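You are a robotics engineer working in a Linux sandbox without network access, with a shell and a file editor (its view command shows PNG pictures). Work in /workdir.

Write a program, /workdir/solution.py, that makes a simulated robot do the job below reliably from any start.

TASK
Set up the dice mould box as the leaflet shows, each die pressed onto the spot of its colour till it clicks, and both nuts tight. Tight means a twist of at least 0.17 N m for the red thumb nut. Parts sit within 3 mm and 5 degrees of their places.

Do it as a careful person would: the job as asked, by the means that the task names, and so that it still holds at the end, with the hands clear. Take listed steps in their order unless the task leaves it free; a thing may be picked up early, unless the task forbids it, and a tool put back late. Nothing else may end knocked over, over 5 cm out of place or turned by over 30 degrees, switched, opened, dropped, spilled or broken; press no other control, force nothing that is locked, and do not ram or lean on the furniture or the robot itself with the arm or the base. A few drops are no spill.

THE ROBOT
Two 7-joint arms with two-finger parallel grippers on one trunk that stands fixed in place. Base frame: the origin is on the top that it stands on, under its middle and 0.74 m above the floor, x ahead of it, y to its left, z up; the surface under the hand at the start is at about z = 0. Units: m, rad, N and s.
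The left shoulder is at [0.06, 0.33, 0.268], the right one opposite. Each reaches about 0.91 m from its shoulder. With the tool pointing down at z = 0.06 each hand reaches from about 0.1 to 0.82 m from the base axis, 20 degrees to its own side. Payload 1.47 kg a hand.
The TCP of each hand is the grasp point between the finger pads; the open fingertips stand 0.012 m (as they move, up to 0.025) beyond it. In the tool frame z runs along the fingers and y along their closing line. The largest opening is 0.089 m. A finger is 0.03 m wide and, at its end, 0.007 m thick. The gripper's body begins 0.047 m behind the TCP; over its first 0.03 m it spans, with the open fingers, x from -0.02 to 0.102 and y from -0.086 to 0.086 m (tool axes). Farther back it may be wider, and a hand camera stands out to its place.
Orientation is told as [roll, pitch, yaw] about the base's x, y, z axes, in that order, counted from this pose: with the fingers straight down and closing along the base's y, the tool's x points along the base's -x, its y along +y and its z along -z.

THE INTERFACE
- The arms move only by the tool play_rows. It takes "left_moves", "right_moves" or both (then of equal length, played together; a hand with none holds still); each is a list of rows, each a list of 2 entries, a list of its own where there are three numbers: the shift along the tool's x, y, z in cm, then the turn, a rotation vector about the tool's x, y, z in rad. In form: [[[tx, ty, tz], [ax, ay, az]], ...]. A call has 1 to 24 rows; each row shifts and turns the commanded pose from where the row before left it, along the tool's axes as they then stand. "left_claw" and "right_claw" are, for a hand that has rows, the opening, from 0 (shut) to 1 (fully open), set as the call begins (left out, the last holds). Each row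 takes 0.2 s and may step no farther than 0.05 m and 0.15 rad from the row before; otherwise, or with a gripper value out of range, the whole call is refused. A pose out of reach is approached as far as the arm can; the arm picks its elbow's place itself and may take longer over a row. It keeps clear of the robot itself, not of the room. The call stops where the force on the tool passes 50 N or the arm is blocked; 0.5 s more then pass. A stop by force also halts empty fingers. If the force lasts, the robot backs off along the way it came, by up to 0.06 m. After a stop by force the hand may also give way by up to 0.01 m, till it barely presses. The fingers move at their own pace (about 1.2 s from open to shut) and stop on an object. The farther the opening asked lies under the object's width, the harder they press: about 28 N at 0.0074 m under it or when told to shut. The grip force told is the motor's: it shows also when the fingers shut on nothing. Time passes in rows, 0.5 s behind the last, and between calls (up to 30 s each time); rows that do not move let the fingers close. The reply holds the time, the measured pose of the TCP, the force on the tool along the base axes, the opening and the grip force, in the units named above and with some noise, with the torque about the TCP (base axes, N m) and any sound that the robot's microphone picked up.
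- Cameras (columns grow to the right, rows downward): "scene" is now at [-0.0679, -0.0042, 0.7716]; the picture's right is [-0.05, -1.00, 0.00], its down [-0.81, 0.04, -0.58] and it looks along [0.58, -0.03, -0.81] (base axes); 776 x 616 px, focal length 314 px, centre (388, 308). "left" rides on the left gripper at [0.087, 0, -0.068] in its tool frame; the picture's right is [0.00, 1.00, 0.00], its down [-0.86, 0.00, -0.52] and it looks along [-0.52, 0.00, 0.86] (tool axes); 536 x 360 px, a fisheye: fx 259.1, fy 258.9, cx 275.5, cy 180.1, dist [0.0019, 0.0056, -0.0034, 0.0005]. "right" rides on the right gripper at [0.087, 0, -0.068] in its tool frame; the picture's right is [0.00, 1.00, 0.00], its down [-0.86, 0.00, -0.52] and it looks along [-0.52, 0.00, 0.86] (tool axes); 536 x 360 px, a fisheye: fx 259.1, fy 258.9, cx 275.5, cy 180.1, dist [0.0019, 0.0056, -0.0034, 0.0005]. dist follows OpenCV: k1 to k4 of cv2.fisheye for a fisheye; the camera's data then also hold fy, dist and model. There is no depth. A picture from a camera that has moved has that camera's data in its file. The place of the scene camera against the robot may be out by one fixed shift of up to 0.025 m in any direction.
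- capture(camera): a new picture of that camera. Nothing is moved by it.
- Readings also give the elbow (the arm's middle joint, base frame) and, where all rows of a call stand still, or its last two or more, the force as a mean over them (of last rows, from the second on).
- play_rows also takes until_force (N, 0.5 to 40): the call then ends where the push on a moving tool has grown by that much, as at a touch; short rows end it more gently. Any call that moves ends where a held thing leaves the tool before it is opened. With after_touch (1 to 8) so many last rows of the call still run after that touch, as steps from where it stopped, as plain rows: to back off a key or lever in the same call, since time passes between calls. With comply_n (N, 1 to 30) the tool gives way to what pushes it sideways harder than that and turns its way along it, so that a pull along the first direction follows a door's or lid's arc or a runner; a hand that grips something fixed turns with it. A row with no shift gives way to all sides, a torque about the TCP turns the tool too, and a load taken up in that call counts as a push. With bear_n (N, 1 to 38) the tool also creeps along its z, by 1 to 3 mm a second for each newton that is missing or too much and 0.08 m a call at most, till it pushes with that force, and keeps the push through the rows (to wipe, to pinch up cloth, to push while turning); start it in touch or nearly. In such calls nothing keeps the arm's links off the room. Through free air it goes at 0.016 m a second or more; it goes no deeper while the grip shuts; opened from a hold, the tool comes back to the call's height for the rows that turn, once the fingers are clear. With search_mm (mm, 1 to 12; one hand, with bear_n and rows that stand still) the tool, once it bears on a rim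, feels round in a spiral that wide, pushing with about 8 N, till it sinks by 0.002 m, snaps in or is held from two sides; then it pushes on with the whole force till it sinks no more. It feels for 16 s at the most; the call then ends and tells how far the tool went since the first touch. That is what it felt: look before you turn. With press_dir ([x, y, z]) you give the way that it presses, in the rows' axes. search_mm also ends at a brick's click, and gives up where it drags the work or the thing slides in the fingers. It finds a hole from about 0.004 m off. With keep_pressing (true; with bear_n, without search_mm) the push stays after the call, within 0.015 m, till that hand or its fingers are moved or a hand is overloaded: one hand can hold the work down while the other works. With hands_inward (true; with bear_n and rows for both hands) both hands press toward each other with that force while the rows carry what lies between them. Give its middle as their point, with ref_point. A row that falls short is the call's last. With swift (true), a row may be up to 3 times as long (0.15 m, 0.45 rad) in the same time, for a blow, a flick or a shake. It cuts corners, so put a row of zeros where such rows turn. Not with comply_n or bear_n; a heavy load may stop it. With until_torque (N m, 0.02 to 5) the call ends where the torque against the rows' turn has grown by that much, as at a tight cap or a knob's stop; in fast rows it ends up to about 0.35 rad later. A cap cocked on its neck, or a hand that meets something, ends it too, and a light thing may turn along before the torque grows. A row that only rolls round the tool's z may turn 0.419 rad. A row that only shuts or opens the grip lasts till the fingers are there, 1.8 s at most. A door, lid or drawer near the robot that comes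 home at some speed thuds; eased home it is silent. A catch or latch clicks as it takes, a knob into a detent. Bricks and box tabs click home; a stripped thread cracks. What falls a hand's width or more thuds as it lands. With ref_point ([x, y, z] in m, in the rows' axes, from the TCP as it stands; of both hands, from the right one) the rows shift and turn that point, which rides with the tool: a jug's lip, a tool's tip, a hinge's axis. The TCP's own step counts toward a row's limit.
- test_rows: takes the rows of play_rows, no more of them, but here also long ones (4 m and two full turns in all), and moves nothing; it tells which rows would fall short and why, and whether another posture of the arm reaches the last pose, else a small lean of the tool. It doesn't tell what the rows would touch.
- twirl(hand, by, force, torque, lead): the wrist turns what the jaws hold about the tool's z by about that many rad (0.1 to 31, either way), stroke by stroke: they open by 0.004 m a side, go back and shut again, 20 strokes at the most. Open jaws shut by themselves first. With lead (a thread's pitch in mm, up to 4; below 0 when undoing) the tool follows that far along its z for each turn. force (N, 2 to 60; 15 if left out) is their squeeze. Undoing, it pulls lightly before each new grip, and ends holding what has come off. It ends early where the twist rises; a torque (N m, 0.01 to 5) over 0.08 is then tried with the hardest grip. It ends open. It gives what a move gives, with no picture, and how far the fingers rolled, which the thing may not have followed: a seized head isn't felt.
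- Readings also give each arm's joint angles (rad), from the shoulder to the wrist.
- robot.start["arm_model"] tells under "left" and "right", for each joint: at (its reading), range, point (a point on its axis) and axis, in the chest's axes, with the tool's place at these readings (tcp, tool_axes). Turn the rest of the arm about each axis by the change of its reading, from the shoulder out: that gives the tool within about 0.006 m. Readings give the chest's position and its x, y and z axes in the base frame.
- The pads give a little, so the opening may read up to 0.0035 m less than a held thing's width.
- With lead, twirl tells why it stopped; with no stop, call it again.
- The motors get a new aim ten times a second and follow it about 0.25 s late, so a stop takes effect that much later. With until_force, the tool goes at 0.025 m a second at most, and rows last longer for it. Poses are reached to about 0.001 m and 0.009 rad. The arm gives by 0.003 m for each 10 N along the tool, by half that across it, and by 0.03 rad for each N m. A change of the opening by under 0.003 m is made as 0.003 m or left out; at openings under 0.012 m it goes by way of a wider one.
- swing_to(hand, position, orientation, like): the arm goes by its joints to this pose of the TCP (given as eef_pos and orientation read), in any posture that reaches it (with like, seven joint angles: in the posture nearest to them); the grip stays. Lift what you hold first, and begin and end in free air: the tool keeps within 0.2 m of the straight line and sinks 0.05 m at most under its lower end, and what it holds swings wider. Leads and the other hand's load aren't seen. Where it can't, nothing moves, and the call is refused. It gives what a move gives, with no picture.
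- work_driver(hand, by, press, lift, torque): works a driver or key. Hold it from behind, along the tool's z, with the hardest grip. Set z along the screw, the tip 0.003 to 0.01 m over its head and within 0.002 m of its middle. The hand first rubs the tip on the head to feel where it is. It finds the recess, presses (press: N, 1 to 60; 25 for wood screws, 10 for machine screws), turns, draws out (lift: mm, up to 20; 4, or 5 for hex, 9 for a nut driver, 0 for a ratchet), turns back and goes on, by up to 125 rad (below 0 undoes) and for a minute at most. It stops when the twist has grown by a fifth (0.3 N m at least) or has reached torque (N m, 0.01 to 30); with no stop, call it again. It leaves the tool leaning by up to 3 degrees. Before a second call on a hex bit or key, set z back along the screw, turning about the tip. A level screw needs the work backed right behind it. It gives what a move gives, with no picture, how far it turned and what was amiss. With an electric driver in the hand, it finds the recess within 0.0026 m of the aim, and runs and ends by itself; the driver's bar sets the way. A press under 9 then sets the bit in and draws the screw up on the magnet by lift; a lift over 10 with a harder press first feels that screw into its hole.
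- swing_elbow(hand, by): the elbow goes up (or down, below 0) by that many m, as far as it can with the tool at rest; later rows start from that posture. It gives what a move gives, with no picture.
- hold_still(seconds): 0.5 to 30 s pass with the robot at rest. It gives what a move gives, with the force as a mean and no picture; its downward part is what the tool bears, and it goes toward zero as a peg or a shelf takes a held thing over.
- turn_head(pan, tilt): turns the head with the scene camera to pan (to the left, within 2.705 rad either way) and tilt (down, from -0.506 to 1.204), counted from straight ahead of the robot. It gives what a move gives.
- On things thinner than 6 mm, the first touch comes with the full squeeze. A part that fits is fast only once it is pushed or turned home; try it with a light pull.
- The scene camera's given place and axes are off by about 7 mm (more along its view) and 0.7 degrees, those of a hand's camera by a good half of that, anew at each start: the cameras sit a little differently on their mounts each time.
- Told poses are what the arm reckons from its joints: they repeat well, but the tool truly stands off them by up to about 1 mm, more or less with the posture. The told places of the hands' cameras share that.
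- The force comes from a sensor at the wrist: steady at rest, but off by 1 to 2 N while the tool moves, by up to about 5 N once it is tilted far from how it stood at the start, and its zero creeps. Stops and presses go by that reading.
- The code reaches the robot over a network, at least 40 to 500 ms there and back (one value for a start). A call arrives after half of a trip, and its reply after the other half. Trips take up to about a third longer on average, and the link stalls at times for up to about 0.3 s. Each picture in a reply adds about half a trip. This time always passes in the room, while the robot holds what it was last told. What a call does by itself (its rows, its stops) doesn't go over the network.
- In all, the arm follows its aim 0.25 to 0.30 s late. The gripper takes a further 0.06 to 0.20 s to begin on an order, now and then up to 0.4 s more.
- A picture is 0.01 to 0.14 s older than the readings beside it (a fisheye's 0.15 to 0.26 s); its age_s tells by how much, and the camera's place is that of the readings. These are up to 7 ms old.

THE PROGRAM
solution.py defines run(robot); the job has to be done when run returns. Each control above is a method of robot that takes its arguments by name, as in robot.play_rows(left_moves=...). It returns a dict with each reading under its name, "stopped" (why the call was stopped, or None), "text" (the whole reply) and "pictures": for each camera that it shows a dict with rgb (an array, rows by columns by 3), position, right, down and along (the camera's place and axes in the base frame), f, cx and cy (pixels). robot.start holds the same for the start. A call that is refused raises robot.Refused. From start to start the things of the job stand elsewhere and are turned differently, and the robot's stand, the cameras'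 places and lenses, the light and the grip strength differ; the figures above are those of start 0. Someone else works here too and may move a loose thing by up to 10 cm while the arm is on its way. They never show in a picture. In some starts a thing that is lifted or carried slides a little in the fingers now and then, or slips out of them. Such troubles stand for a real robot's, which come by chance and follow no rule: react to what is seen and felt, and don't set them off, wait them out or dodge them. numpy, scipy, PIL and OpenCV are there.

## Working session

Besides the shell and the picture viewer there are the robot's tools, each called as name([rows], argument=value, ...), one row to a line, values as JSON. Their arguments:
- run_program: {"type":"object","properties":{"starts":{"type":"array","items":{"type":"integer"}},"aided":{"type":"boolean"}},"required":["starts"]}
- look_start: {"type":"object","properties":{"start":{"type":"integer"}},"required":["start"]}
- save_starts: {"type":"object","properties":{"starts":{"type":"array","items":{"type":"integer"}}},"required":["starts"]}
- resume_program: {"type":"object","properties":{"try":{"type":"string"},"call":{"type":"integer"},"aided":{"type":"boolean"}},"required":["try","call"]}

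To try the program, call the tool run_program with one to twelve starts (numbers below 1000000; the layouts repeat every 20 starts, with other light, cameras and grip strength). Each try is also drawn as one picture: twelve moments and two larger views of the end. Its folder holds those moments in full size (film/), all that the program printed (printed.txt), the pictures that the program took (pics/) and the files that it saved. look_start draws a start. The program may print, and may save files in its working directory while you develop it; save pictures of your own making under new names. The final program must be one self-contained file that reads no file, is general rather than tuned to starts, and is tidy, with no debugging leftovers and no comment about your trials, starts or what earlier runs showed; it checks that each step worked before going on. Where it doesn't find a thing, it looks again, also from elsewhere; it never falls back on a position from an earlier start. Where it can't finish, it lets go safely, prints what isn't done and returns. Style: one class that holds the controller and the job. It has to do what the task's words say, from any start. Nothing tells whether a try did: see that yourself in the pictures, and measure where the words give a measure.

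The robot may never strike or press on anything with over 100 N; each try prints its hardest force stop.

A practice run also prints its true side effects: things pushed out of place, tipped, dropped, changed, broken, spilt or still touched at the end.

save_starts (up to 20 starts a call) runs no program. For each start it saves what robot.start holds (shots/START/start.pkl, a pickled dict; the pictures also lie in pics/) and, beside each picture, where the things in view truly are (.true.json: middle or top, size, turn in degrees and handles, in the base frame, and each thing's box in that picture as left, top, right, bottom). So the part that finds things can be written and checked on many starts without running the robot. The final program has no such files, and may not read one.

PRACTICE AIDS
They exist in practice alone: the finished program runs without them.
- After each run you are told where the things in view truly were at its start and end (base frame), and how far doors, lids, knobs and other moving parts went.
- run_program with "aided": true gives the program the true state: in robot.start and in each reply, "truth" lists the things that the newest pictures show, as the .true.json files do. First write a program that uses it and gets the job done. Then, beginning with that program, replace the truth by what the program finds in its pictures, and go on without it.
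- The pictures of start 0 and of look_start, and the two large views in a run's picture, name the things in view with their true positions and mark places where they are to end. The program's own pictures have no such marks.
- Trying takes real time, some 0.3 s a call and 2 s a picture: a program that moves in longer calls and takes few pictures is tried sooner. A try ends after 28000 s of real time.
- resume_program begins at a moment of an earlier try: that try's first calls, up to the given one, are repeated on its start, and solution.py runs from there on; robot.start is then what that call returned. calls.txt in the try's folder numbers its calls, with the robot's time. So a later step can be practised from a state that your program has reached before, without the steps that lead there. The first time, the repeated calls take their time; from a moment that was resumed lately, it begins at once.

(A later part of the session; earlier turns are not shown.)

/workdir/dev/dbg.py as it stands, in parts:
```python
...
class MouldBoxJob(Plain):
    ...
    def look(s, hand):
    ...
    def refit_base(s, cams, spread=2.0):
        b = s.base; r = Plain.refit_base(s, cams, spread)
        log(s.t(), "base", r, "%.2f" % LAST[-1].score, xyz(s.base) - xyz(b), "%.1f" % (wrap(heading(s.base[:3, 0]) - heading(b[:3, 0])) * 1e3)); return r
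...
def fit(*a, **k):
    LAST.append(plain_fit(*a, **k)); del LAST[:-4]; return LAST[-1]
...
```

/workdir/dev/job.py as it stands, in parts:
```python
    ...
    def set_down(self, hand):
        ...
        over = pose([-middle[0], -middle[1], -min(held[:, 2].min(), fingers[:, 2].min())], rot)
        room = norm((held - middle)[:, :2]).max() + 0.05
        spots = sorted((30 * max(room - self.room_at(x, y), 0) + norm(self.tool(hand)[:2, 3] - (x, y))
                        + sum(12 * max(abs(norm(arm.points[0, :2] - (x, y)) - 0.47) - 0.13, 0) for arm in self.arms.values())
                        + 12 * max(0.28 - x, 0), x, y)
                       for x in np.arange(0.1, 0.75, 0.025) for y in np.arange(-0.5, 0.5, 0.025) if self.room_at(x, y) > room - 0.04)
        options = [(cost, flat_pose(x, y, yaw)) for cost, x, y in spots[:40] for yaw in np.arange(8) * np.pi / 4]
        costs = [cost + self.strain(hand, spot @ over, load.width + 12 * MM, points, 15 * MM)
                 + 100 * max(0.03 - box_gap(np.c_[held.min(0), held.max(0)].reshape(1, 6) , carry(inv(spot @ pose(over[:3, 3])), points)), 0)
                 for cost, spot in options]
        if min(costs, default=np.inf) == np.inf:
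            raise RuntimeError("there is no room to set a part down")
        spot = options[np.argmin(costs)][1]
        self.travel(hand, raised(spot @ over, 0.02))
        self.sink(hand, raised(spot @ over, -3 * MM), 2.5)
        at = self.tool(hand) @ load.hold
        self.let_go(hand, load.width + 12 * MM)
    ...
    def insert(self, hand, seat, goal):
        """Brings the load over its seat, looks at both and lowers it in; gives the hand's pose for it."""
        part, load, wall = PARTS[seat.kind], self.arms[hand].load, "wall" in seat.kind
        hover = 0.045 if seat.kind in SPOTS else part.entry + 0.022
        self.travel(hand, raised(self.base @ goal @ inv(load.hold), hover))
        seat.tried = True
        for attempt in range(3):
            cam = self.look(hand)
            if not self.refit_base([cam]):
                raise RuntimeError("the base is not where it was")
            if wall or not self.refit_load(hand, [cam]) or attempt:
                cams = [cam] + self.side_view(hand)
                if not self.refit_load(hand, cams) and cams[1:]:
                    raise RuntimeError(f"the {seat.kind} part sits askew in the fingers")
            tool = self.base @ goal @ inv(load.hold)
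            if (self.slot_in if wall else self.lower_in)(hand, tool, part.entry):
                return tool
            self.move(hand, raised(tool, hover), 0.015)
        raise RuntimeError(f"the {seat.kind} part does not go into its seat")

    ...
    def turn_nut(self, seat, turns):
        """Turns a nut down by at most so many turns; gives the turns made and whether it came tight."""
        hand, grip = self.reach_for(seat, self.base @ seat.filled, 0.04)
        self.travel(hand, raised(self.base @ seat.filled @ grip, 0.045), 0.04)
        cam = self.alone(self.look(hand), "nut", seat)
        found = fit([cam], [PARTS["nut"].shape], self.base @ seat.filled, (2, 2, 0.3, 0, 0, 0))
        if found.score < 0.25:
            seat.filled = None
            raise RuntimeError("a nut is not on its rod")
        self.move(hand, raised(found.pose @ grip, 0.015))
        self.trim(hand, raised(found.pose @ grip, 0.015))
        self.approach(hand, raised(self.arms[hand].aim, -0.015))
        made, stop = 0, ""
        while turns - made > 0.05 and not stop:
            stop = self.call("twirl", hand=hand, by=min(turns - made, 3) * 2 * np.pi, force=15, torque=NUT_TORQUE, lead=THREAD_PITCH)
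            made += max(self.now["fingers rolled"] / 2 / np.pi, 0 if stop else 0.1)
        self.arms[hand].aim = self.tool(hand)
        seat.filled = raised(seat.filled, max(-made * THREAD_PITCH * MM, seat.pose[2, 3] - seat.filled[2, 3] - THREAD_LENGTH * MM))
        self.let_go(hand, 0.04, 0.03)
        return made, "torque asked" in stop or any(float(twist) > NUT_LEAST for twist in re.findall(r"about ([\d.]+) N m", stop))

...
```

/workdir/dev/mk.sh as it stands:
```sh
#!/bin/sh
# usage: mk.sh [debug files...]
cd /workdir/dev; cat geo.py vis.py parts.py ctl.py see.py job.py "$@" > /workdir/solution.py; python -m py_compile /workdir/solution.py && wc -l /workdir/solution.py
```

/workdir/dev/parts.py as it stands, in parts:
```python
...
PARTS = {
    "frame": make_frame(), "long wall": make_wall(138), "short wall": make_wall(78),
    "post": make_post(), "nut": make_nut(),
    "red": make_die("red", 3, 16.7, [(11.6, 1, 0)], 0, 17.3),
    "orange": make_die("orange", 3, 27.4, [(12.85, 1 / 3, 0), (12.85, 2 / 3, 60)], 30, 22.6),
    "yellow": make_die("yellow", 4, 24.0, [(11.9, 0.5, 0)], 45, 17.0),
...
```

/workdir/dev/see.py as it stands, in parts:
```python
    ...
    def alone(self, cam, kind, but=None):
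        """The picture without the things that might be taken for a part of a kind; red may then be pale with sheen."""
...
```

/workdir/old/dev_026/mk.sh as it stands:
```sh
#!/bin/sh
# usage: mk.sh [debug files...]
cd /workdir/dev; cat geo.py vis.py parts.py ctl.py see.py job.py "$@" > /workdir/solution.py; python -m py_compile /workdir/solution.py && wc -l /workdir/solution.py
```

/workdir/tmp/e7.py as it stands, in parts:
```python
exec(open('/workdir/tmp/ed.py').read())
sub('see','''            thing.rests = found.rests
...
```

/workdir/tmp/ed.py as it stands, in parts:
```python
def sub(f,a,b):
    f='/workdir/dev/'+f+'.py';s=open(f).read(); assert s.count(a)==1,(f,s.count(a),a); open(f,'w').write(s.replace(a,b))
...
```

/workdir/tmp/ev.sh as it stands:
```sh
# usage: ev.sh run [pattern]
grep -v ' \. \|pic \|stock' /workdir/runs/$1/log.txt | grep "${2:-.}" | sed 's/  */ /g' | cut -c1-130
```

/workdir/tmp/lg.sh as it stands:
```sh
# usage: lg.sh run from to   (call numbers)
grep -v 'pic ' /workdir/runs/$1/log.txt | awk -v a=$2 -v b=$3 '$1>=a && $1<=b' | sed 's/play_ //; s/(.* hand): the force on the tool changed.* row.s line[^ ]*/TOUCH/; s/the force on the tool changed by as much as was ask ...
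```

```bash
cd /workdir && cat tmp/ed.py && cp -r dev old/dev_029 && python - <<'E'
exec(open('/workdir/tmp/ed.py').read())
sub('job','''        cam = self.alone(self.look(hand), "nut", seat)
        found = fit([cam], [PARTS["nut"].shape], self.base @ seat.filled, (2, 2, 0.3, 0, 0, 0))
        if found.score < 0.25:
            seat.filled = None
            raise RuntimeError("a nut is not on its rod")
''','''        cam = self.look(hand)
        in_place = self.refit_base([cam], 3)
        found = fit([self.alone(cam, "nut", seat)], [PARTS["nut"].shape], self.base @ seat.filled, (2, 2, 0.3, 0, 0, 0))
        if found.score < 0.25:
            seat.filled = None if in_place else seat.filled
            raise RuntimeError("a nut is not on its rod" if in_place else "the base is not where it was")
''')
sub('job','reshape(1, 6) , carry','reshape(1, 6), carry')
E
sh dev/mk.sh dbg.py
```

```text
def sub(f,a,b):
    f='/workdir/dev/'+f+'.py';s=open(f).read(); assert s.count(a)==1,(f,s.count(a),a); open(f,'w').write(s.replace(a,b))
def cut(f,a,b,new):
    f='/workdir/dev/'+f+'.py';s=open(f).read(); assert s.count(a)==1,(f,s.count(a),a); i=s.index(a);j=len(s) if b is None else s.index(b,i+1); open(f,'w').write(s[:i]+new+s[j:])
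1891 /workdir/solution.py
```

run_program(starts=[83,91,81,87,85,99], aided=true)

```text
start 83: the program ran to its end; ended at 1997 s after 983 calls; force stops 0; side effects: none; picture: runs/030_start83/film.png
truly, at the start (base frame, m): mould base middle [0.486, -0.077, 0.044], turned 85.0 degrees; grooved post middle [0.365, 0.032, 0.029], turned -40.0 degrees; grooved post middle [0.364, -0.053, 0.029], turned 11.0 degrees; grooved post middle [0.606, -0.006, 0.029], turned 159.0 degrees; grooved post middle [0.569, 0.129, 0.029], turned 178.0 degrees; long acrylic wall middle [0.459, 0.151, 0.03], turned 89.0 degrees; long acrylic wall middle [0.515, 0.15, 0.03], turned 89.0 degrees; short acrylic wall middle [0.461, 0.286, 0.03], turned 89.0 degrees; short acrylic wall middle [0.517, 0.285, 0.03], turned 89.0 degrees; clamp frame middle [0.512, -0.508, 0.005], turned 95.0 degrees; red four-sided die middle [0.642, -0.075, 0.006], turned 56.0 degrees; orange six-sided die middle [0.599, -0.185, 0.01], turned -90.0 degrees; yellow eight-sided die middle [0.604, -0.275, 0.009], turned 160.0 degrees; green ten-sided die middle [0.342, -0.145, 0.01], turned 75.0 degrees; pink percentile die middle [0.467, -0.284, 0.01], turned -59.0 degrees; blue twelve-sided die middle [0.31, -0.286, 0.01], turned -113.0 degrees
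truly, at the end (base frame, m): mould base middle [0.477, -0.075, 0.044], turned 87.0 degrees; grooved post middle [0.436, 0.002, 0.035], turned -3.0 degrees; grooved post middle [0.526, -0.003, 0.036], turned -2.0 degrees; grooved post middle [0.518, -0.153, 0.035], turned 178.0 degrees; grooved post middle [0.428, -0.148, 0.035], turned 87.0 degrees; long acrylic wall middle [0.433, -0.073, 0.039], turned -93.0 degrees; long acrylic wall middle [0.522, -0.077, 0.039], turned 87.0 degrees; short acrylic wall middle [0.473, -0.151, 0.039], turned 177.0 degrees; short acrylic wall middle [0.481, -0.001, 0.039], turned 177.0 degrees; clamp frame middle [0.477, -0.075, 0.069], turned -93.0 degrees; red four-sided die middle [0.458, -0.123, 0.03], turned -147.0 degrees; orange six-sided die middle [0.458, -0.09, 0.035], turned 41.0 degrees; yellow eight-sided die middle [0.46, -0.059, 0.033], turned -157.0 degrees; green ten-sided die middle [0.462, -0.027, 0.033], turned 139.0 degrees; pink percentile die middle [0.491, -0.11, 0.033], turned -45.0 degrees; blue twelve-sided die middle [0.493, -0.076, 0.033], turned -87.0 degrees
Setback: stopped in row 5 (right hand): the held thing left the tool; the commanded pose is now the measured one
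Setback: stopped in row 5 (left hand): the held thing left the tool; the commanded pose is now the measured one
Done.
t=1996 calls=983 pics=110 cpu=91 mem=377

start 91: the program ran to its end; ended at 1679 s after 903 calls; force stops 0; side effects: none; picture: runs/030_start91/film.png
truly, at the start (base frame, m): mould base middle [0.552, -0.134, 0.044], turned -35.0 degrees; grooved post middle [0.353, 0.013, 0.029], turned 111.0 degrees; grooved post middle [0.361, 0.072, 0.029], turned 137.0 degrees; grooved post middle [0.542, 0.367, 0.029], turned 22.0 degrees; grooved post middle [0.572, 0.262, 0.029], turned 5.0 degrees; long acrylic wall middle [0.452, 0.15, 0.03], turned 90.0 degrees; long acrylic wall middle [0.508, 0.15, 0.03], turned 90.0 degrees; short acrylic wall middle [0.452, 0.285, 0.03], turned 90.0 degrees; short acrylic wall middle [0.508, 0.285, 0.03], turned 90.0 degrees; clamp frame middle [0.43, -0.39, 0.005], turned 90.0 degrees; red four-sided die middle [0.366, -0.15, 0.006], turned -11.0 degrees; orange six-sided die middle [0.62, -0.49, 0.01], turned -73.0 degrees; yellow eight-sided die middle [0.609, -0.33, 0.009], turned -127.0 degrees; green ten-sided die middle [0.459, -0.557, 0.01], turned -41.0 degrees; pink percentile die middle [0.248, -0.319, 0.01], turned -79.0 degrees; blue twelve-sided die middle [0.328, -0.231, 0.01], turned 129.0 degrees
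truly, at the end (base frame, m): mould base middle [0.547, -0.132, 0.044], turned -35.0 degrees; grooved post middle [0.634, -0.137, 0.036], turned 55.0 degrees; grooved post middle [0.582, -0.211, 0.035], turned 145.0 degrees; grooved post middle [0.511, -0.052, 0.035], turned -125.0 degrees; grooved post middle [0.46, -0.126, 0.035], turned 55.0 degrees; long acrylic wall middle [0.572, -0.095, 0.039], turned 145.0 degrees; long acrylic wall middle [0.521, -0.169, 0.039], turned 145.0 degrees; short acrylic wall middle [0.608, -0.173, 0.039], turned 55.0 degrees; short acrylic wall middle [0.486, -0.089, 0.039], turned -125.0 degrees; clamp frame middle [0.547, -0.132, 0.069], turned 145.0 degrees; red four-sided die middle [0.518, -0.091, 0.03], turned 156.0 degrees; orange six-sided die middle [0.544, -0.108, 0.035], turned 157.0 degrees; yellow eight-sided die middle [0.57, -0.126, 0.033], turned -99.0 degrees; green ten-sided die middle [0.596, -0.144, 0.033], turned -91.0 degrees; pink percentile die middle [0.51, -0.125, 0.033], turned 164.0 degrees; blue twelve-sided die middle [0.537, -0.145, 0.033], turned 24.0 degrees
Setback: stopped in row 5 (left hand): the held thing left the tool; the commanded pose is now the measured one
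Setback: stopped in row 3 (left hand): the held thing left the tool; the commanded pose is now the measured one
Done.
t=1679 calls=903 pics=99 cpu=78 mem=377

start 81: the program ran to its end; ended at 1525 s after 854 calls; force stops 0; side effects: none; picture: runs/030_start81/film.png
truly, at the start (base frame, m): mould base middle [0.456, -0.003, 0.044], turned 47.0 degrees; grooved post middle [0.328, 0.182, 0.029], turned 74.0 degrees; grooved post middle [0.648, 0.069, 0.029], turned 74.0 degrees; grooved post middle [0.603, 0.364, 0.029], turned 127.0 degrees; grooved post middle [0.572, 0.255, 0.029], turned 137.0 degrees; long acrylic wall middle [0.416, 0.263, 0.03], turned 87.0 degrees; long acrylic wall middle [0.472, 0.26, 0.03], turned 87.0 degrees; short acrylic wall middle [0.424, 0.398, 0.03], turned 87.0 degrees; short acrylic wall middle [0.48, 0.395, 0.03], turned 87.0 degrees; clamp frame middle [0.437, -0.215, 0.005], turned -179.0 degrees; red four-sided die middle [0.621, -0.231, 0.006], turned -33.0 degrees; orange six-sided die middle [0.597, -0.3, 0.01], turned -123.0 degrees; yellow eight-sided die middle [0.523, -0.359, 0.009], turned 45.0 degrees; green ten-sided die middle [0.499, -0.506, 0.01], turned -154.0 degrees; pink percentile die middle [0.427, -0.446, 0.01], turned -82.0 degrees; blue twelve-sided die middle [0.643, -0.143, 0.01], turned 124.0 degrees
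truly, at the end (base frame, m): mould base middle [0.454, -0.002, 0.044], turned 46.0 degrees; grooved post middle [0.474, 0.083, 0.035], turned 46.0 degrees; grooved post middle [0.538, 0.021, 0.036], turned 46.0 degrees; grooved post middle [0.435, -0.087, 0.035], turned 136.0 degrees; grooved post middle [0.37, -0.025, 0.035], turned 46.0 degrees; long acrylic wall middle [0.487, -0.033, 0.039], turned 46.0 degrees; long acrylic wall middle [0.422, 0.029, 0.039], turned -134.0 degrees; short acrylic wall middle [0.402, -0.056, 0.039], turned 136.0 degrees; short acrylic wall middle [0.506, 0.052, 0.039], turned -44.0 degrees; clamp frame middle [0.454, -0.001, 0.069], turned -134.0 degrees; red four-sided die middle [0.409, -0.025, 0.03], turned 179.0 degrees; orange six-sided die middle [0.43, -0.001, 0.035], turned -122.0 degrees; yellow eight-sided die middle [0.452, 0.022, 0.033], turned -17.0 degrees; green ten-sided die middle [0.474, 0.045, 0.033], turned -113.0 degrees; pink percentile die middle [0.442, -0.037, 0.033], turned -157.0 degrees; blue twelve-sided die middle [0.465, -0.013, 0.033], turned 51.0 degrees
Done.
t=1525 calls=854 pics=88 cpu=62 mem=377

start 87: the program ran to its end; ended at 2093 s after 1031 calls; force stops 0; side effects: none; picture: runs/030_start87/film.png
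truly, at the start (base frame, m): mould base middle [0.48, 0.001, 0.044], turned 95.0 degrees; grooved post middle [0.629, 0.385, 0.029], turned 26.0 degrees; grooved post middle [0.345, 0.398, 0.029], turned 124.0 degrees; grooved post middle [0.323, 0.156, 0.029], turned -86.0 degrees; grooved post middle [0.392, 0.276, 0.029], turned -61.0 degrees; long acrylic wall middle [0.473, 0.244, 0.03], turned 95.0 degrees; long acrylic wall middle [0.529, 0.248, 0.03], turned 95.0 degrees; short acrylic wall middle [0.462, 0.378, 0.03], turned 95.0 degrees; short acrylic wall middle [0.518, 0.383, 0.03], turned 95.0 degrees; clamp frame middle [0.5, -0.386, 0.005], turned -169.0 degrees; red four-sided die middle [0.419, -0.239, 0.006], turned -17.0 degrees; orange six-sided die middle [0.333, -0.166, 0.01], turned 34.0 degrees; yellow eight-sided die middle [0.479, -0.161, 0.009], turned 82.0 degrees; green ten-sided die middle [0.592, -0.172, 0.01], turned 69.0 degrees; pink percentile die middle [0.617, -0.006, 0.01], turned -75.0 degrees; blue twelve-sided die middle [0.62, -0.091, 0.01], turned 102.0 degrees
truly, at the end (base frame, m): mould base middle [0.478, 0.002, 0.044], turned 96.0 degrees; grooved post middle [0.441, -0.077, 0.035], turned -84.0 degrees; grooved post middle [0.426, 0.072, 0.036], turned 96.0 degrees; grooved post middle [0.516, 0.081, 0.035], turned -84.0 degrees; grooved post middle [0.531, -0.068, 0.035], turned -84.0 degrees; long acrylic wall middle [0.433, -0.002, 0.039], turned 96.0 degrees; long acrylic wall middle [0.524, 0.007, 0.039], turned 96.0 degrees; short acrylic wall middle [0.486, -0.073, 0.039], turned 6.0 degrees; short acrylic wall middle [0.47, 0.076, 0.039], turned -174.0 degrees; clamp frame middle [0.479, 0.002,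 0.069], turned -84.0 degrees; red four-sided die middle [0.467, -0.048, 0.03], turned -136.0 degrees; orange six-sided die middle [0.462, -0.016, 0.035], turned 169.0 degrees; yellow eight-sided die middle [0.459, 0.016, 0.033], turned -58.0 degrees; green ten-sided die middle [0.456, 0.048, 0.033], turned -10.0 degrees; pink percentile die middle [0.498, -0.03, 0.033], turned -106.0 degrees; blue twelve-sided die middle [0.494, 0.004, 0.033], turned 103.0 degrees
Setback: the green part has slipped out
Setback: stopped in row 1 (left hand): the held thing left the tool; the commanded pose is now the measured one
Setback: stopped in row 6 (right hand): the held thing left the tool; the commanded pose is now the measured one
Done.
t=2093 calls=1031 pics=119 cpu=101 mem=380

start 85: the program ran to its end; ended at 5440 s after 3267 calls; force stops 1, the hardest at 59 N; side effects: none; picture: runs/030_start85/film.png
truly, at the start (base frame, m): mould base middle [0.528, -0.033, 0.044], turned -15.0 degrees; grooved post middle [0.358, 0.024, 0.029], turned -33.0 degrees; grooved post middle [0.431, 0.348, 0.029], turned -70.0 degrees; grooved post middle [0.63, 0.317, 0.029], turned 59.0 degrees; grooved post middle [0.428, 0.169, 0.029], turned -105.0 degrees; long acrylic wall middle [0.515, 0.191, 0.03], turned 90.0 degrees; long acrylic wall middle [0.571, 0.191, 0.03], turned 90.0 degrees; short acrylic wall middle [0.515, 0.326, 0.03], turned 90.0 degrees; short acrylic wall middle [0.571, 0.326, 0.03], turned 90.0 degrees; clamp frame middle [0.326, -0.319, 0.005], turned 11.0 degrees; red four-sided die middle [0.421, -0.168, 0.006], turned 4.0 degrees; orange six-sided die middle [0.53, -0.245, 0.01], turned 35.0 degrees; yellow eight-sided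 die middle [0.339, -0.118, 0.009], turned -33.0 degrees; green ten-sided die middle [0.633, -0.28, 0.01], turned -176.0 degrees; pink percentile die middle [0.495, -0.17, 0.01], turned -95.0 degrees; blue twelve-sided die middle [0.629, -0.436, 0.01], turned -83.0 degrees
truly, at the end (base frame, m): mould base middle [0.525, -0.03, 0.044], turned -15.0 degrees; grooved post middle [0.609, -0.006, 0.036], turned -15.0 degrees; grooved post middle [0.586, -0.093, 0.036], turned -105.0 degrees; grooved post middle [0.441, -0.054, 0.036], turned 75.0 degrees; grooved post middle [0.463, 0.033, 0.036], turned 165.0 degrees; long acrylic wall middle [0.535, 0.014, 0.039], turned 165.0 degrees; long acrylic wall middle [0.513, -0.074, 0.039], turned 165.0 degrees; short acrylic wall middle [0.588, -0.05, 0.038], turned 150.0 degrees; short acrylic wall middle [0.375, -0.156, 0.002], turned 0.0 degrees; clamp frame middle [0.326, -0.319, 0.005], turned 11.0 degrees; red four-sided die middle [0.484, 0.001, 0.03], turned -66.0 degrees; orange six-sided die middle [0.514, -0.009, 0.035], turned 101.0 degrees; yellow eight-sided die middle [0.545, -0.017, 0.033], turned 102.0 degrees; green ten-sided die middle [0.576, -0.025, 0.033], turned 158.0 degrees; pink percentile die middle [0.488, -0.037, 0.033], turned -97.0 degrees; blue twelve-sided die middle [0.521, -0.046, 0.033], turned 111.0 degrees
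Setback: stopped in row 2 (right hand): the held thing left the tool; the commanded pose is now the measured one
Setback: stopped in row 3 (right hand): the held thing left the tool; the commanded pose is now the measured one
Setback: the short wall part is not home
Setback: the short wall part sits askew in the fingers
Setback: the short wall part is not home
Setback: the short wall part sits askew in the fingers
Setback: the short wall part is not home
Setback: the short wall part sits askew in the fingers
Setback: the short wall part is not home
Setback: the base is not where it was
Setback: stopped in row 1 (left hand): the held thing left the tool; the commanded pose is now the measured one
Setback: stopped in row 1 (left hand): the force on the tool passed its limit at 59 N (the readings are from after the stop); the commanded pose is now the measured one
Setback: the short wall part sits askew in the fingers
Setback: the short wall part is not home
Setback: the fingers did not get the short wall part
Setback: the short wall part sits askew in the fingers
Setback: the short wall part is not home
Setback: the short wall part sits askew in the fingers
Setback: the short wall part is not home
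Not done: the short wall part, the short wall part, the frame part, the nut part, the nut part, tightening the nuts.
t=5440 calls=3267 pics=528 cpu=347 mem=377

start 99: the program ran to its end; ended at 1666 s after 938 calls; force stops 0; side effects: none; picture: runs/030_start99/film.png
truly, at the start (base frame, m): mould base middle [0.531, -0.145, 0.044], turned -178.0 degrees; grooved post middle [0.612, 0.114, 0.029], turned -118.0 degrees; grooved post middle [0.477, 0.424, 0.029], turned 149.0 degrees; grooved post middle [0.622, 0.169, 0.029], turned -90.0 degrees; grooved post middle [0.61, 0.268, 0.029], turned 25.0 degrees; long acrylic wall middle [0.376, 0.154, 0.03], turned 68.0 degrees; long acrylic wall middle [0.428, 0.133, 0.03], turned 68.0 degrees; short acrylic wall middle [0.427, 0.279, 0.03], turned 68.0 degrees; short acrylic wall middle [0.479, 0.258, 0.03], turned 68.0 degrees; clamp frame middle [0.291, -0.336, 0.005], turned -17.0 degrees; red four-sided die middle [0.436, 0.006, 0.006], turned -143.0 degrees; orange six-sided die middle [0.541, -0.255, 0.01], turned 67.0 degrees; yellow eight-sided die middle [0.423, -0.045, 0.009], turned -62.0 degrees; green ten-sided die middle [0.554, -0.392, 0.01], turned 41.0 degrees; pink percentile die middle [0.554, 0.055, 0.01], turned -116.0 degrees; blue twelve-sided die middle [0.623, -0.374, 0.01], turned 61.0 degrees
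truly, at the end (base frame, m): mould base middle [0.529, -0.144, 0.044], turned -178.0 degrees; grooved post middle [0.456, -0.192, 0.035], turned -178.0 degrees; grooved post middle [0.452, -0.102, 0.036], turned 2.0 degrees; grooved post middle [0.602, -0.096, 0.036], turned -88.0 degrees; grooved post middle [0.606, -0.187, 0.035], turned 92.0 degrees; long acrylic wall middle [0.532, -0.189, 0.039], turned 2.0 degrees; long acrylic wall middle [0.528, -0.1, 0.039], turned 2.0 degrees; short acrylic wall middle [0.605, -0.141, 0.039], turned 92.0 degrees; clamp frame middle [0.529, -0.144, 0.069], turned 2.0 degrees; red four-sided die middle [0.579, -0.162, 0.03], turned -171.0 degrees; orange six-sided die middle [0.546, -0.162, 0.035], turned 134.0 degrees; yellow eight-sided die middle [0.514, -0.163, 0.033], turned 119.0 degrees; pink percentile die middle [0.562, -0.127, 0.033], turned 159.0 degrees; blue twelve-sided die middle [0.528, -0.128, 0.033], turned 127.0 degrees; purple twenty-sided die middle [0.494, -0.13, 0.034], turned 57.0 degrees; red thumb nut middle [0.425, -0.148, 0.081], turned -86.0 degrees
Setback: the fingers did not get the green part
Done.
t=1666 calls=938 pics=102 cpu=80 mem=377
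```

```bash
cd /workdir && sh tmp/ev.sh 030_start85 "put_in\|slot_in ->\|!! fill\|feel_top ->\|probe\|hunt\|set_down" | sed -n 1,110p
```

```text
 133 209.6 put_in left green
 150 240.9 feel_top -> -0.0007972563172129188
 187 304.3 put_in right yellow
 204 333.0 feel_top -> -0.0010858771010355678
 205 334.8 !! put_in stopped in row 2 (right hand): the held thing left the tool; the commanded pose is now the measured one
 205 334.8 !! fill stopped in row 2 (right hand): the held thing left the tool; the commanded pose is now the measured one
 256 396.2 hunt yellow 
 273 434.5 hunt -> True
 283 451.6 put_in right yellow
 299 476.5 feel_top -> -0.000985877101035565
 335 540.4 put_in left orange
 381 628.8 put_in left red
 428 711.1 put_in left purple
 445 740.9 feel_top -> -0.00025205363277107373
 484 807.3 put_in left blue
 531 904.5 put_in left pink
 548 933.3 feel_top -> -0.0008972563172129217
 566 959.1 put_in left post
 579 998.6 feel_top -> -0.000899999999999998
 589 1012.8 put_in left post
 602 1038.5 feel_top -> -0.0011000000000000038
 617 1056.7 put_in left post
 631 1098.3 feel_top -> -0.000899999999999998
 646 1117.0 put_in left post
 660 1144.1 feel_top -> -0.000899999999999998
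 674 1162.2 put_in left long wall
 689 1190.2 slot_in -> True
 694 1199.0 feel_top -> -0.0013999999999999985
 708 1217.2 put_in left long wall
 722 1244.5 slot_in -> True
 727 1254.0 feel_top -> -0.0015999999999999903
 741 1271.8 put_in left short wall
 789 1359.4 slot_in -> False
 817 1410.4 slot_in -> True
 822 1418.7 feel_top -> 0.038900000000000004
 828 1427.9 feel_top -> 0.038800000000000015
 829 1429.1 !! put_in the short wall part is not home
 829 1429.1 !! fill the short wall part is not home
 878 1489.2 hunt short wall 
 927 1584.0 hunt -> False
 941 1604.8 put_in left short wall
 954 1633.0 !! put_in the short wall part sits askew in the fingers
 954 1633.0 !! fill the short wall part sits askew in the fingers
 956 1635.2 set_down left
1006 1701.3 hunt short wall 
1055 1796.2 hunt -> False
1099 1847.8 hunt short wall 
1148 1944.9 hunt -> False
1148 1944.9 probe short wall
1155 1963.2 feel_top -> 0.019500207532346853
1162 1976.6 feel_top -> -inf
1163 1977.8 !! probe the short wall part is not home
1163 1977.8 !! fill the short wall part is not home
1212 2035.8 hunt short wall 
1261 2129.9 hunt -> False
1295 2195.2 put_in right short wall
1307 2221.6 !! put_in the short wall part sits askew in the fingers
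1307 2221.6 !! fill the short wall part sits askew in the fingers
1309 2223.7 set_down right
1361 2291.1 hunt short wall 
1410 2387.4 hunt -> False
1454 2440.0 hunt short wall 
1503 2536.0 hunt -> False
1503 2536.0 probe short wall
1510 2558.6 feel_top -> -inf
1511 2559.9 !! probe the short wall part is not home
1511 2559.9 !! fill the short wall part is not home
1560 2619.5 hunt short wall 
1609 2714.2 hunt -> False
1637 2760.1 put_in left short wall
1649 2786.5 !! put_in the short wall part sits askew in the fingers
1649 2786.5 !! fill the short wall part sits askew in the fingers
1651 2788.6 set_down left
1701 2857.0 hunt short wall 
1750 2950.8 hunt -> False
1794 3003.5 hunt short wall 
1843 3097.3 hunt -> False
1843 3097.3 probe short wall
1850 3118.8 feel_top -> -inf
1851 3120.1 !! probe the short wall part is not home
1851 3120.1 !! fill the short wall part is not home
1900 3179.6 hunt post 
1917 3215.6 hunt -> True
1927 3232.0 put_in right post
1931 3236.7 !! put_in the base is not where it was
1931 3236.7 !! fill the base is not where it was
1933 3239.4 set_down right
1995 3328.5 put_in right post
2008 3353.8 feel_top -> -0.0007000000000000062
2022 3378.2 !! fill stopped in row 1 (left hand): the held thing left the tool; the commanded pose is now the measured one
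2071 3438.3 hunt short wall 
2120 3534.4 hunt -> False
2130 3551.2 !! fill stopped in row 1 (left hand): the force on the tool passed its limit at 59 N (the readings are from after the 
2179 3610.2 hunt short wall 
2228 3705.8 hunt -> False
2257 3757.3 put_in right short wall
2269 3783.1 !! put_in the short wall part sits askew in the fingers
2269 3783.1 !! fill the short wall part sits askew in the fingers
2271 3785.2 set_down right
2322 3854.4 hunt short wall 
2371 3948.9 hunt -> False
2415 4000.8 hunt short wall 
2464 4094.5 hunt -> False
2464 4094.5 probe short wall
2471 4115.9 feel_top -> -inf
2472 4117.2 !! probe the short wall part is not home
2472 4117.2 !! fill the short wall part is not home
2521 4175.4 hunt short wall 
2570 4268.5 hunt -> False
2582 4290.8 !! fill the fingers did not get the short wall part
```

View /workdir/runs/030_start85/film.png

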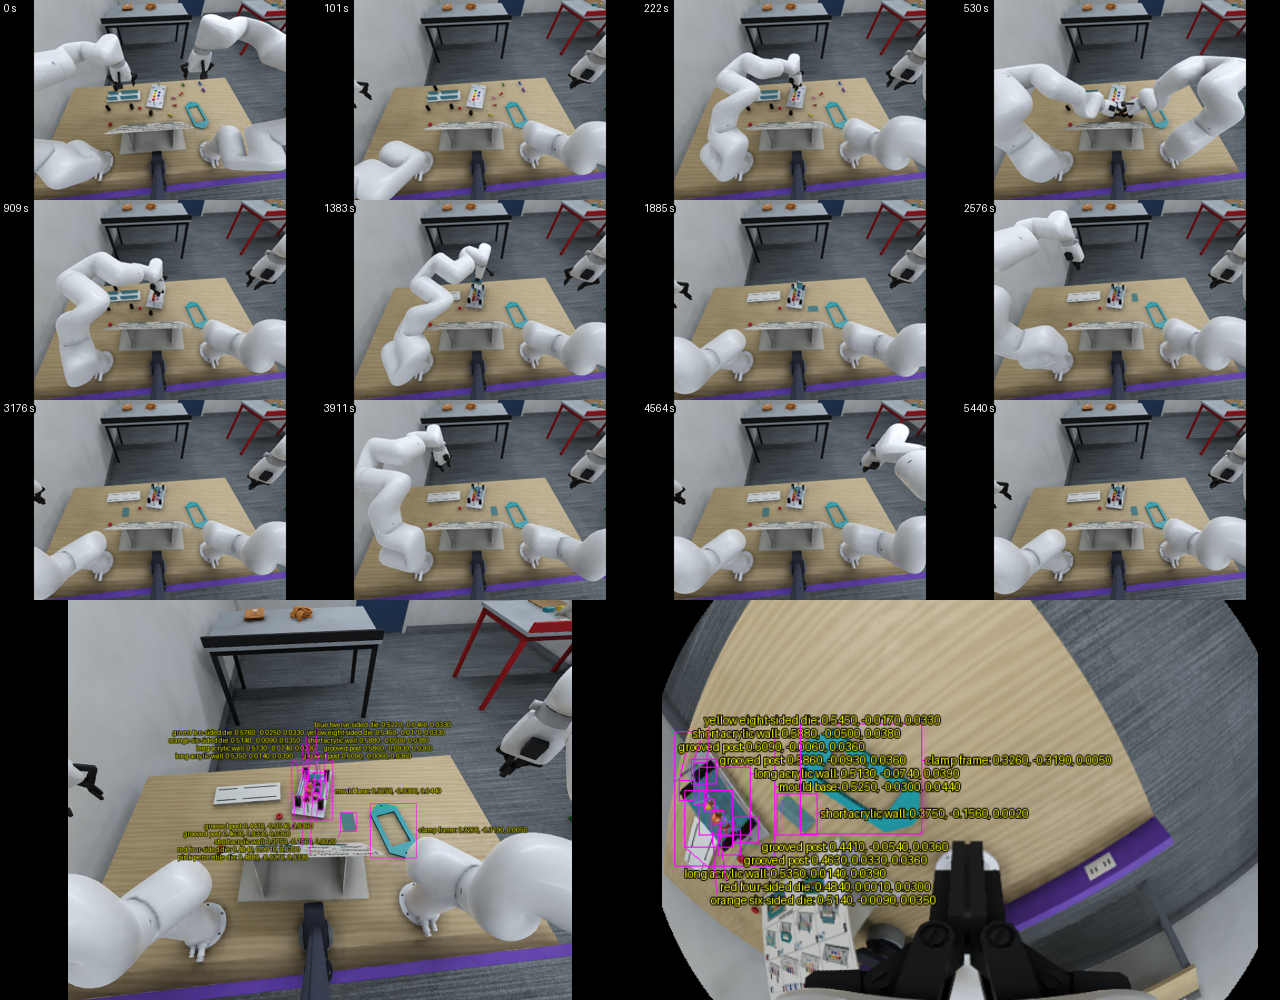

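```bash
cd /workdir && sh tmp/lg.sh 030_start85 728 830 200
```

```text
 728 1255.3 . l 2 [514.1 -73.7 117.1] F [0.5 0.3 0.7] w0.0 
 728 1255.3 fill short wall
 729 1255.3 choose short wall left True 4.2 [515.9 326.2 64.7] open 20
 731 1259.5 . l 12 _claw=0.22 [445.4 326.9 125.8] F [0.5 0.1 0.9] w20.0 
 735 1263.0 . l 2 _claw=0.22 [516.3 327.1 116.7] F [0.6 0.1 0.7] w20.0 
 737 1264.4 inspect short wall 0.86 [-0.5 -0.2 -0.8] truth [-0.4 0. 1.5]
 738 1264.4 choose short wall left True 3.5 [515.4 326. 63.9] open 20
 739 1266.7 . l 1 _claw=0.22 [515.5 327.2 105.1] F [0.6 0. 0.9] w20.0 
 740 1270.2 . l 13 force=5 [515.2 326. 65.1] F [0.7 0.2 0.9] w20.0 
 741 1271.8 . l 1 _claw=0 [515.3 326.1 65.3] F [0.7 0.1 0.9] w4.1 
 741 1271.8 put_in left short wall
 743 1276.3 . l 15 [597.8 -48.9 147.8] F [0.8 0.3 0.8] w4.1 q0.9,0.8,-0.5,1.2,0.4,1.2
 745 1277.7 base True 0.83 [ 0. -0.1 -0. ] -1.5
 747 1284.7 . r 24 _claw=0.67 [ 360.4 -145.4 294.5] F [-0.4 0.1 -0.2] w59.6 q0.4,-0.7,0.2,2.6,-0.2,1.0
 748 1286.2 . r 3 _claw=0.67 [ 364.6 -114.8 290.9] F [-0.1 0. -0.2] w59.6 
 752 1294.1 . r 24 [ 311.1 -504.2 337.3] F [-0.1 -0.1 -0.4] w59.6 q-0.5,-0.6,-0.1,2.3,-0.1,1.4
 753 1295.6 . r 3 [ 306.6 -534.9 339.8] F [ 0.2 0.3 -0.4] w59.6 
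 753 1295.6 side 1 base 0.09 [ 0.5 -0.1 0.5 -0.1 -0.3 0.1] cpu 0.6
 753 1295.6 load short wall 2 True 0.38 [-0.7 -0.2 0.4 -0.3 -4.9 -2. ]|0.41 [ 2.9 -0.2 -1.2 0.1 -102.7 -2.4]|0.47 [ 1.2 -0.2 -1.4 2.2 190.2 -2.7] truth [1.1 6.7 7.2]
 753 1295.6 slot_in left 0.05
 754 1297.4 . l 4 force=4 [597.2 -50.4 137.9] F [1.1 0.3 0.8] w4.1 
 755 1300.1 . l 9 force=3 [597. -50.7 124.8] F [1. 0.5 0.9] w4.1 
 756 1302.3 . l 19 force=5 [597.2 -51.1 117.1] F [1.1 0.6 0.8] w4.1 row 7 (left hand): TOUCH.9,-0.6,1.1,0.3,1.3
 757 1304.2 . l 5 [596.7 -50.2 137.7] F [1.1 0.6 0.5] w4.1 
 758 1305.2 . l 1 force=4 [595.8 -50.4 137.5] F [1. 0.4 0.6] w4.1 
 759 1306.3 . l 1 [596.7 -50.1 137. ] F [1. 0.4 0.5] w4.1 
 760 1309.0 . l 9 force=3 [596.4 -50.4 125. ] F [0.8 0.4 0.7] w4.1 
 761 1311.2 . l 19 force=5 [596.7 -51. 117.2] F [0.8 0.6 1.5] w4.1 row 6 (left hand): TOUCH.9,-0.5,1.1,0.3,1.3
 762 1313.0 . l 5 [596.5 -50.5 137.2] F [1. 0.6 0.5] w4.1 
 763 1314.2 . l 1 force=4 [597.4 -50.2 136.7] F [0.9 0.5 0.7] w4.1 
 764 1315.5 . l 1 [597.2 -50.7 137.8] F [1.2 0.6 0.8] w4.1 
 765 1316.5 . l 1 [598.4 -51. 137.1] F [0.8 0.4 0.6] w4.1 
 766 1319.0 . l 8 force=3 [597.9 -51.4 124.7] F [1.2 0.4 0.6] w4.1 
 767 1321.1 . l 19 force=5 [598.5 -51.6 117.9] F [0.8 0.5 1.5] w4.1 row 6 (left hand): TOUCH.9,-0.5,1.1,0.2,1.3
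 768 1323.0 . l 5 [597.9 -51. 137.8] F [1.1 0.5 0.5] w4.1 
 769 1324.0 . l 1 force=4 [596.2 -50.8 136.9] F [1. 0.4 0.8] w4.1 
 770 1325.1 . l 1 [597. -52.2 137.2] F [1.3 0.7 0.8] w4.1 
 771 1327.8 . l 9 force=3 [596. -52.6 125.2] F [1. 0.5 0.8] w4.1 
 772 1330.1 . l 19 force=5 [596.6 -52.5 116.7] F [0.8 0.8 1.3] w4.1 row 7 (left hand): TOUCH.9,-0.5,1.1,0.2,1.3
 773 1332.0 . l 5 [596.6 -52.2 137.6] F [0.9 0.4 0.6] w4.1 
 774 1333.1 . l 1 force=4 [597.9 -49.4 137.4] F [0.8 0.3 0.8] w4.1 
 775 1334.2 . l 1 [596.5 -49. 137.6] F [1.1 0.5 0.7] w4.1 
 776 1335.3 . l 1 [597.6 -50.4 138.1] F [1. 0.3 0.7] w4.1 
 777 1337.8 . l 8 force=3 [597.5 -50.2 125.2] F [0.9 0.4 0.8] w4.1 
 778 1339.9 . l 19 force=5 [597.7 -50.7 117.4] F [0.7 0.5 1.5] w4.1 row 7 (left hand): TOUCH.9,-0.5,1.1,0.2,1.3
 779 1341.8 . l 5 [597.3 -50. 137.9] F [1.1 0.6 0.8] w4.1 
 780 1342.9 . l 1 force=4 [595.3 -50. 136.9] F [0.8 0.5 0.6] w4.1 
 781 1343.9 . l 1 [595.4 -49.9 137.3] F [1.1 0.5 0.6] w4.1 
 782 1346.4 . l 8 force=3 [595.5 -49.9 125. ] F [0.8 0.6 0.7] w4.1 
 783 1348.5 . l 19 force=5 [596.2 -50.2 117.8] F [0.8 0.4 0.9] w4.1 row 6 (left hand): TOUCH.9,-0.5,1.1,0.2,1.3
 784 1350.4 . l 5 [595.5 -50. 137.9] F [1. 0.7 0.6] w4.1 
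 785 1351.5 . l 1 force=4 [597.9 -50.1 137.5] F [0.8 0.5 0.6] w4.1 
 786 1352.7 . l 1 [598.5 -51.5 137.3] F [0.9 0.5 0.8] w4.1 
 787 1355.3 . l 9 force=3 [598.3 -52.2 125.2] F [1. 0.7 0.8] w4.1 
 788 1357.5 . l 19 force=5 [598.4 -52.6 117.2] F [0.8 0.6 1.8] w4.1 row 7 (left hand): TOUCH.9,-0.5,1.1,0.2,1.3
 789 1359.4 . l 5 [598. -51.7 137.2] F [1.2 0.5 0.7] w4.1 
 789 1359.4 slot_in -> False
 790 1360.7 . l 2 [596.7 -49.4 153.9] F [0.9 0.5 0.7] w4.1 
 792 1362.1 base True 0.68 [-0.3 0.1 -0. ] -2.6
 794 1369.2 . r 24 _claw=0.67 [ 378.6 -218.2 296.5] F [-0.4 -0.2 -0.4] w59.6 q0.4,-0.8,-0.0,2.6,-0.2,0.9
 795 1371.1 . r 5 _claw=0.67 [ 388.7 -173.8 290. ] F [-0.6 -0.3 0.1] w59.6 
 799 1379.0 . r 24 [ 317. -489.4 333.5] F [ 0.1 -0.2 -0.1] w59.6 q-0.4,-0.7,-0.1,2.3,-0.1,1.4
 800 1381.0 . r 5 [ 306.2 -535.4 339.7] F [-0.4 0. -0.4] w59.6 
 800 1381.0 side 1 base 0.08 [ 0.3 0. 0.3 -0.2 -0.1 0.1] cpu 0.7
 800 1381.0 load short wall 2 True 0.30 [0.1 0.1 0.3 1.7 0.3 1.5]|0.38 [ -0.7 0.1 5.8 1.5 188.8 1.4]|0.38 [ -3.5 0.1 -1.7 1.6 191. 1.7] truth [1. 5.4 8.5]
 800 1381.0 slot_in left 0.05
 801 1383.1 . l 6 force=4 [597. -50.1 137.3] F [0.9 0.7 0.8] w4.1 
 802 1384.3 . l 1 [597.1 -50.1 137.6] F [1. 0.7 0.8] w4.1 
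 803 1385.4 . l 1 [596.5 -51.3 138.1] F [0.7 0.7 0.8] w4.1 
 804 1387.8 . l 8 force=3 [596.8 -51. 125.6] F [0.9 0.5 0.9] w4.1 
 805 1390.1 . l 19 force=5 [597. -51.1 117. ] F [0.7 0.2 1.8] w4.1 row 7 (left hand): TOUCH.9,-0.5,1.1,0.2,1.3
 806 1392.0 . l 5 [596.5 -50.6 137.2] F [0.7 0.6 0.6] w4.1 
 807 1393.1 . l 1 force=4 [595.8 -50.9 137.3] F [1. 0.6 0.6] w4.1 
 808 1394.2 . l 1 [595.7 -50.7 136.9] F [1.1 0.7 0.5] w4.1 
 809 1395.4 . l 1 [596.7 -49.9 138.2] F [0.7 0.7 0.8] w4.1 
 810 1398.0 . l 8 force=3 [596.4 -50.6 126.1] F [0.8 0.5 0.8] w4.1 
 811 1400.3 . l 19 force=5 [596.7 -51. 116.7] F [0.7 0.6 1.3] w4.1 row 7 (left hand): TOUCH.9,-0.4,1.1,0.2,1.3
 812 1402.1 . l 5 [596.4 -50.4 137.8] F [0.9 0.8 0.6] w4.1 
 813 1403.2 . l 1 force=4 [597.4 -50.5 137.1] F [1.1 0.5 0.7] w4.1 
 814 1404.3 . l 1 [597.6 -50.4 138.4] F [0.8 0.6 0.6] w4.1 
 815 1405.5 . l 1 [597.2 -50.5 136.8] F [0.8 0.6 0.6] w4.1 
 816 1408.2 . l 9 force=3 [597.6 -51. 125.1] F [0.8 0.6 0.7] w4.1 
 817 1410.4 . l 19 force=5 [597.6 -52.1 116.5] F [1.1 0.8 1.6] w4.1 row 7 (left hand): TOUCH.9,-0.4,1.1,0.2,1.3
 817 1410.4 slot_in -> True
 818 1412.1 . l 1 _claw=0.13 [597.5 -52.1 116.5] F [0.9 0.8 1. ] w11.8 
 819 1413.5 . l 3 [595.8 -57.3 150.8] F [0.9 0.6 0.8] w11.8 
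 819 1413.5 feel_top left short wall 0.03385607029897625
 820 1415.0 . l 2 _claw=0 [597.5 -49.6 135.9] F [0.6 0.3 0.9] w0.0 
 821 1416.1 . l 1 _claw=0 [597.7 -49.5 135.9] F [0.6 0.3 0.9] w0.0 
 822 1418.7 . l 24 force=3 [598.2 -50.1 128.3] F [0.6 0.4 1.6] w0.0 row 8 (left hand): TOUCH.8,-0.3,1.2,0.3,1.2
 822 1418.7 feel_top -> 0.038900000000000004
 822 1418.7 press left 12
 823 1420.0 . l 2 [597.6 -49. 127.8] F [0.7 0.8 6.7] w0.0 
 824 1421.3 . l 2 [597.7 -47.8 127.6] F [ 1.2 2. 12.6] w0.0 
 825 1422.8 . l 3 [596.8 -47. 127.9] F [0.7 0.2 1.7] w0.0 
 825 1422.8 feel_top left short wall 0.038900000000000004
 826 1423.9 . l 1 _claw=0 [597.1 -49.5 138.8] F [0.2 0.4 0.1] w0.0 
 827 1425.0 . l 1 _claw=0 [597. -49.7 140.2] F [0.4 0.2 0.6] w0.0 
 828 1427.9 . l 24 force=3 [597.6 -50. 128.2] F [0.5 0.4 1.5] w0.0 row 10 (left hand): TOUCH8,-0.3,1.2,0.3,1.2
 828 1427.9 feel_top -> 0.038800000000000015
 829 1429.1 . l 2 [596.7 -50.2 158. ] F [0.4 0.5 0.5] w0.0 
 829 1429.1 !! put_in the short wall part is not home
 829 1429.1 !! fill the short wall part is not home
 829 1429.1 free_hands
```

```bash
cd /workdir && cat tmp/ld.py; grep -n "pic " runs/030_start85/log.txt | awk '$2>=735 && $2<=960' | head -50
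```

```text
import pickle,json,time,sys,glob,copy
exec("".join(open('/workdir/dev/'+f).read() for f in ("geo.py","vis.py","parts.py","ctl.py","see.py","job.py")))
np.set_printoptions(precision=1,suppress=True,linewidth=190)
class Run:
    def __init__(s,name):
        s.name=name; s.V={}
        for f in sorted(glob.glob(f'/workdir/runs/{name}/views*.pkl')):
            with open(f,'rb') as fh:
                while True:
                    try: v=pickle.load(fh)
                    except EOFError: break
                    s.V[v[0]]=v
        st=int(name.split('start')[1].split('_')[0])%20
        s.robot=Bag(start=pickle.load(open(f'/workdir/shots/{st}/start.pkl','rb')))
        s.job=MouldBoxJob(s.robot)
    def restore(s,n):
        _,h,d,now,state,truth=s.V[n]; j=s.job; state=copy.deepcopy(state)
        j.now=now; j.arms=state['arms']; j.steps=state['steps']; j.seats=[x for st in j.steps for x in st]
        [vars(x).setdefault('misses',0) for x in j.seats]; [vars(a).setdefault('retreat',None) for a in j.arms.values()]
        [setattr(a,'gain',a.gain/255) for a in j.arms.values() if a.gain is not None and a.gain[0]>.5]
        j.base,j.leaflet,j.rack=state['base'],state['leaflet'],state['rack']
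        j.loose=state['loose']
        for t in j.loose: t.views=[]; t.rests=PARTS[t.kind].rests[t.ri] if t.ri is not None and t.ri<len(PARTS[t.kind].rests) else PARTS[t.kind].rests[0]
        s.truth=truth; return j
    def arm(s,n):
        _,h,d,now,state,truth=s.V[n]; j=s.job; j.now=now
        d=dict(d); d['rgb']=cv2.imdecode(d['rgb'],1)
        j.robot=Bag(hold_still=lambda seconds:now,capture=lambda camera:{**now,'pictures':{h:d}}); return h
    def cam(s,n):
        c=s.job.look(s.arm(n)); c.n=n; return c
    def true(s,n,name):
        return [t for t in s.V[n][5] or () if all(w in t['name'] for w in name.split())]
    def pics(s,word):
        """picture numbers that precede log lines with a word"""
        out=[];last=0
        for l in open(f'/workdir/runs/{s.name}/log.txt'):
            w=l.split()
            if len(w)>3 and w[2]=='pic': last=int(w[3])
            elif len(w)>2 and w[2]==word: out.append((last,l.strip()))
        return out
def over(cam,things,k=1,crop=None):
    im=(cv2.resize((cam.rgb*(cam.gain if cam.rgb.dtype==np.uint8 else 1))**.8*(.6+.4*cam.clear[...,None]),None,fx=k,fy=k,interpolation=cv2.INTER_CUBIC).clip(0,1)*255).astype('uint8')
    for sh,T in things:
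        P=carry(T,sh.points);a,b,t=outline(cam,P,sh)
        for p in ((project(cam,P[a]+t*(P[b]-P[a]))+.5)*k-.5)[::2 if k==1 else 1]:
            i,j=int(round(p[1])),int(round(p[0]))
            if 0<=i<im.shape[0] and 0<=j<im.shape[1]: im[i,j]=(255,0,255)
    if crop is not None:
        c=project(cam,crop[0]);r=crop[1];x,y=int(np.clip(c[0],r,536-r)),int(np.clip(c[1],r,360-r))
        im=im[(y-r)*k:(y+r)*k,(x-r)*k:(x+r)*k]
    return np.ascontiguousarray(im)
def label(im,t):
    cv2.putText(im,t,(3,12),0,0.42,(0,0,0),3);cv2.putText(im,t,(3,12),0,0.42,(255,255,255),1);return im
def sheet(L,cols,f='/workdir/tmp/a.png'):
    h=max(i.shape[0] for i in L);w=max(i.shape[1] for i in L)
    L=[np.pad(i,((0,h-i.shape[0]),(0,w-i.shape[1]),(0,0))) for i in L];L+=[L[0]*0]*(-len(L)%cols)
    cv2.imwrite(f,np.vstack([np.hstack(L[i:i+cols]) for i in range(0,len(L),cols)])[...,::-1])
def xyy(T): return None if T is None else np.r_[T[:2,3]*1e3,np.degrees(heading(T[:3,0]))]
727: 737 1264.4   pic 85 left
735: 745 1277.7     pic 86 left
739: 750 1287.5     pic 87 right
783: 792 1362.1     pic 88 left
787: 797 1372.4     pic 89 right
836: 838 1443.0   pic 90 left
838: 842 1447.9   pic 91 left
840: 846 1451.9   pic 92 left
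842: 850 1456.0   pic 93 left
844: 854 1462.1   pic 94 left
847: 860 1468.0   pic 95 right
849: 864 1472.7   pic 96 right
851: 868 1476.9   pic 97 right
853: 872 1481.1   pic 98 right
855: 876 1487.2   pic 99 right
862: 883 1499.8     pic 100 left
864: 887 1506.1     pic 101 left
867: 892 1516.4     pic 102 left
872: 900 1533.5     pic 103 left
874: 904 1539.9     pic 104 left
877: 909 1550.2     pic 105 left
881: 916 1562.6     pic 106 right
883: 920 1568.9     pic 107 right
886: 925 1579.2     pic 108 right
893: 933 1593.9   pic 109 left
895: 937 1597.4   pic 110 left
904: 946 1615.6     pic 111 left
908: 951 1625.1     pic 112 right
```

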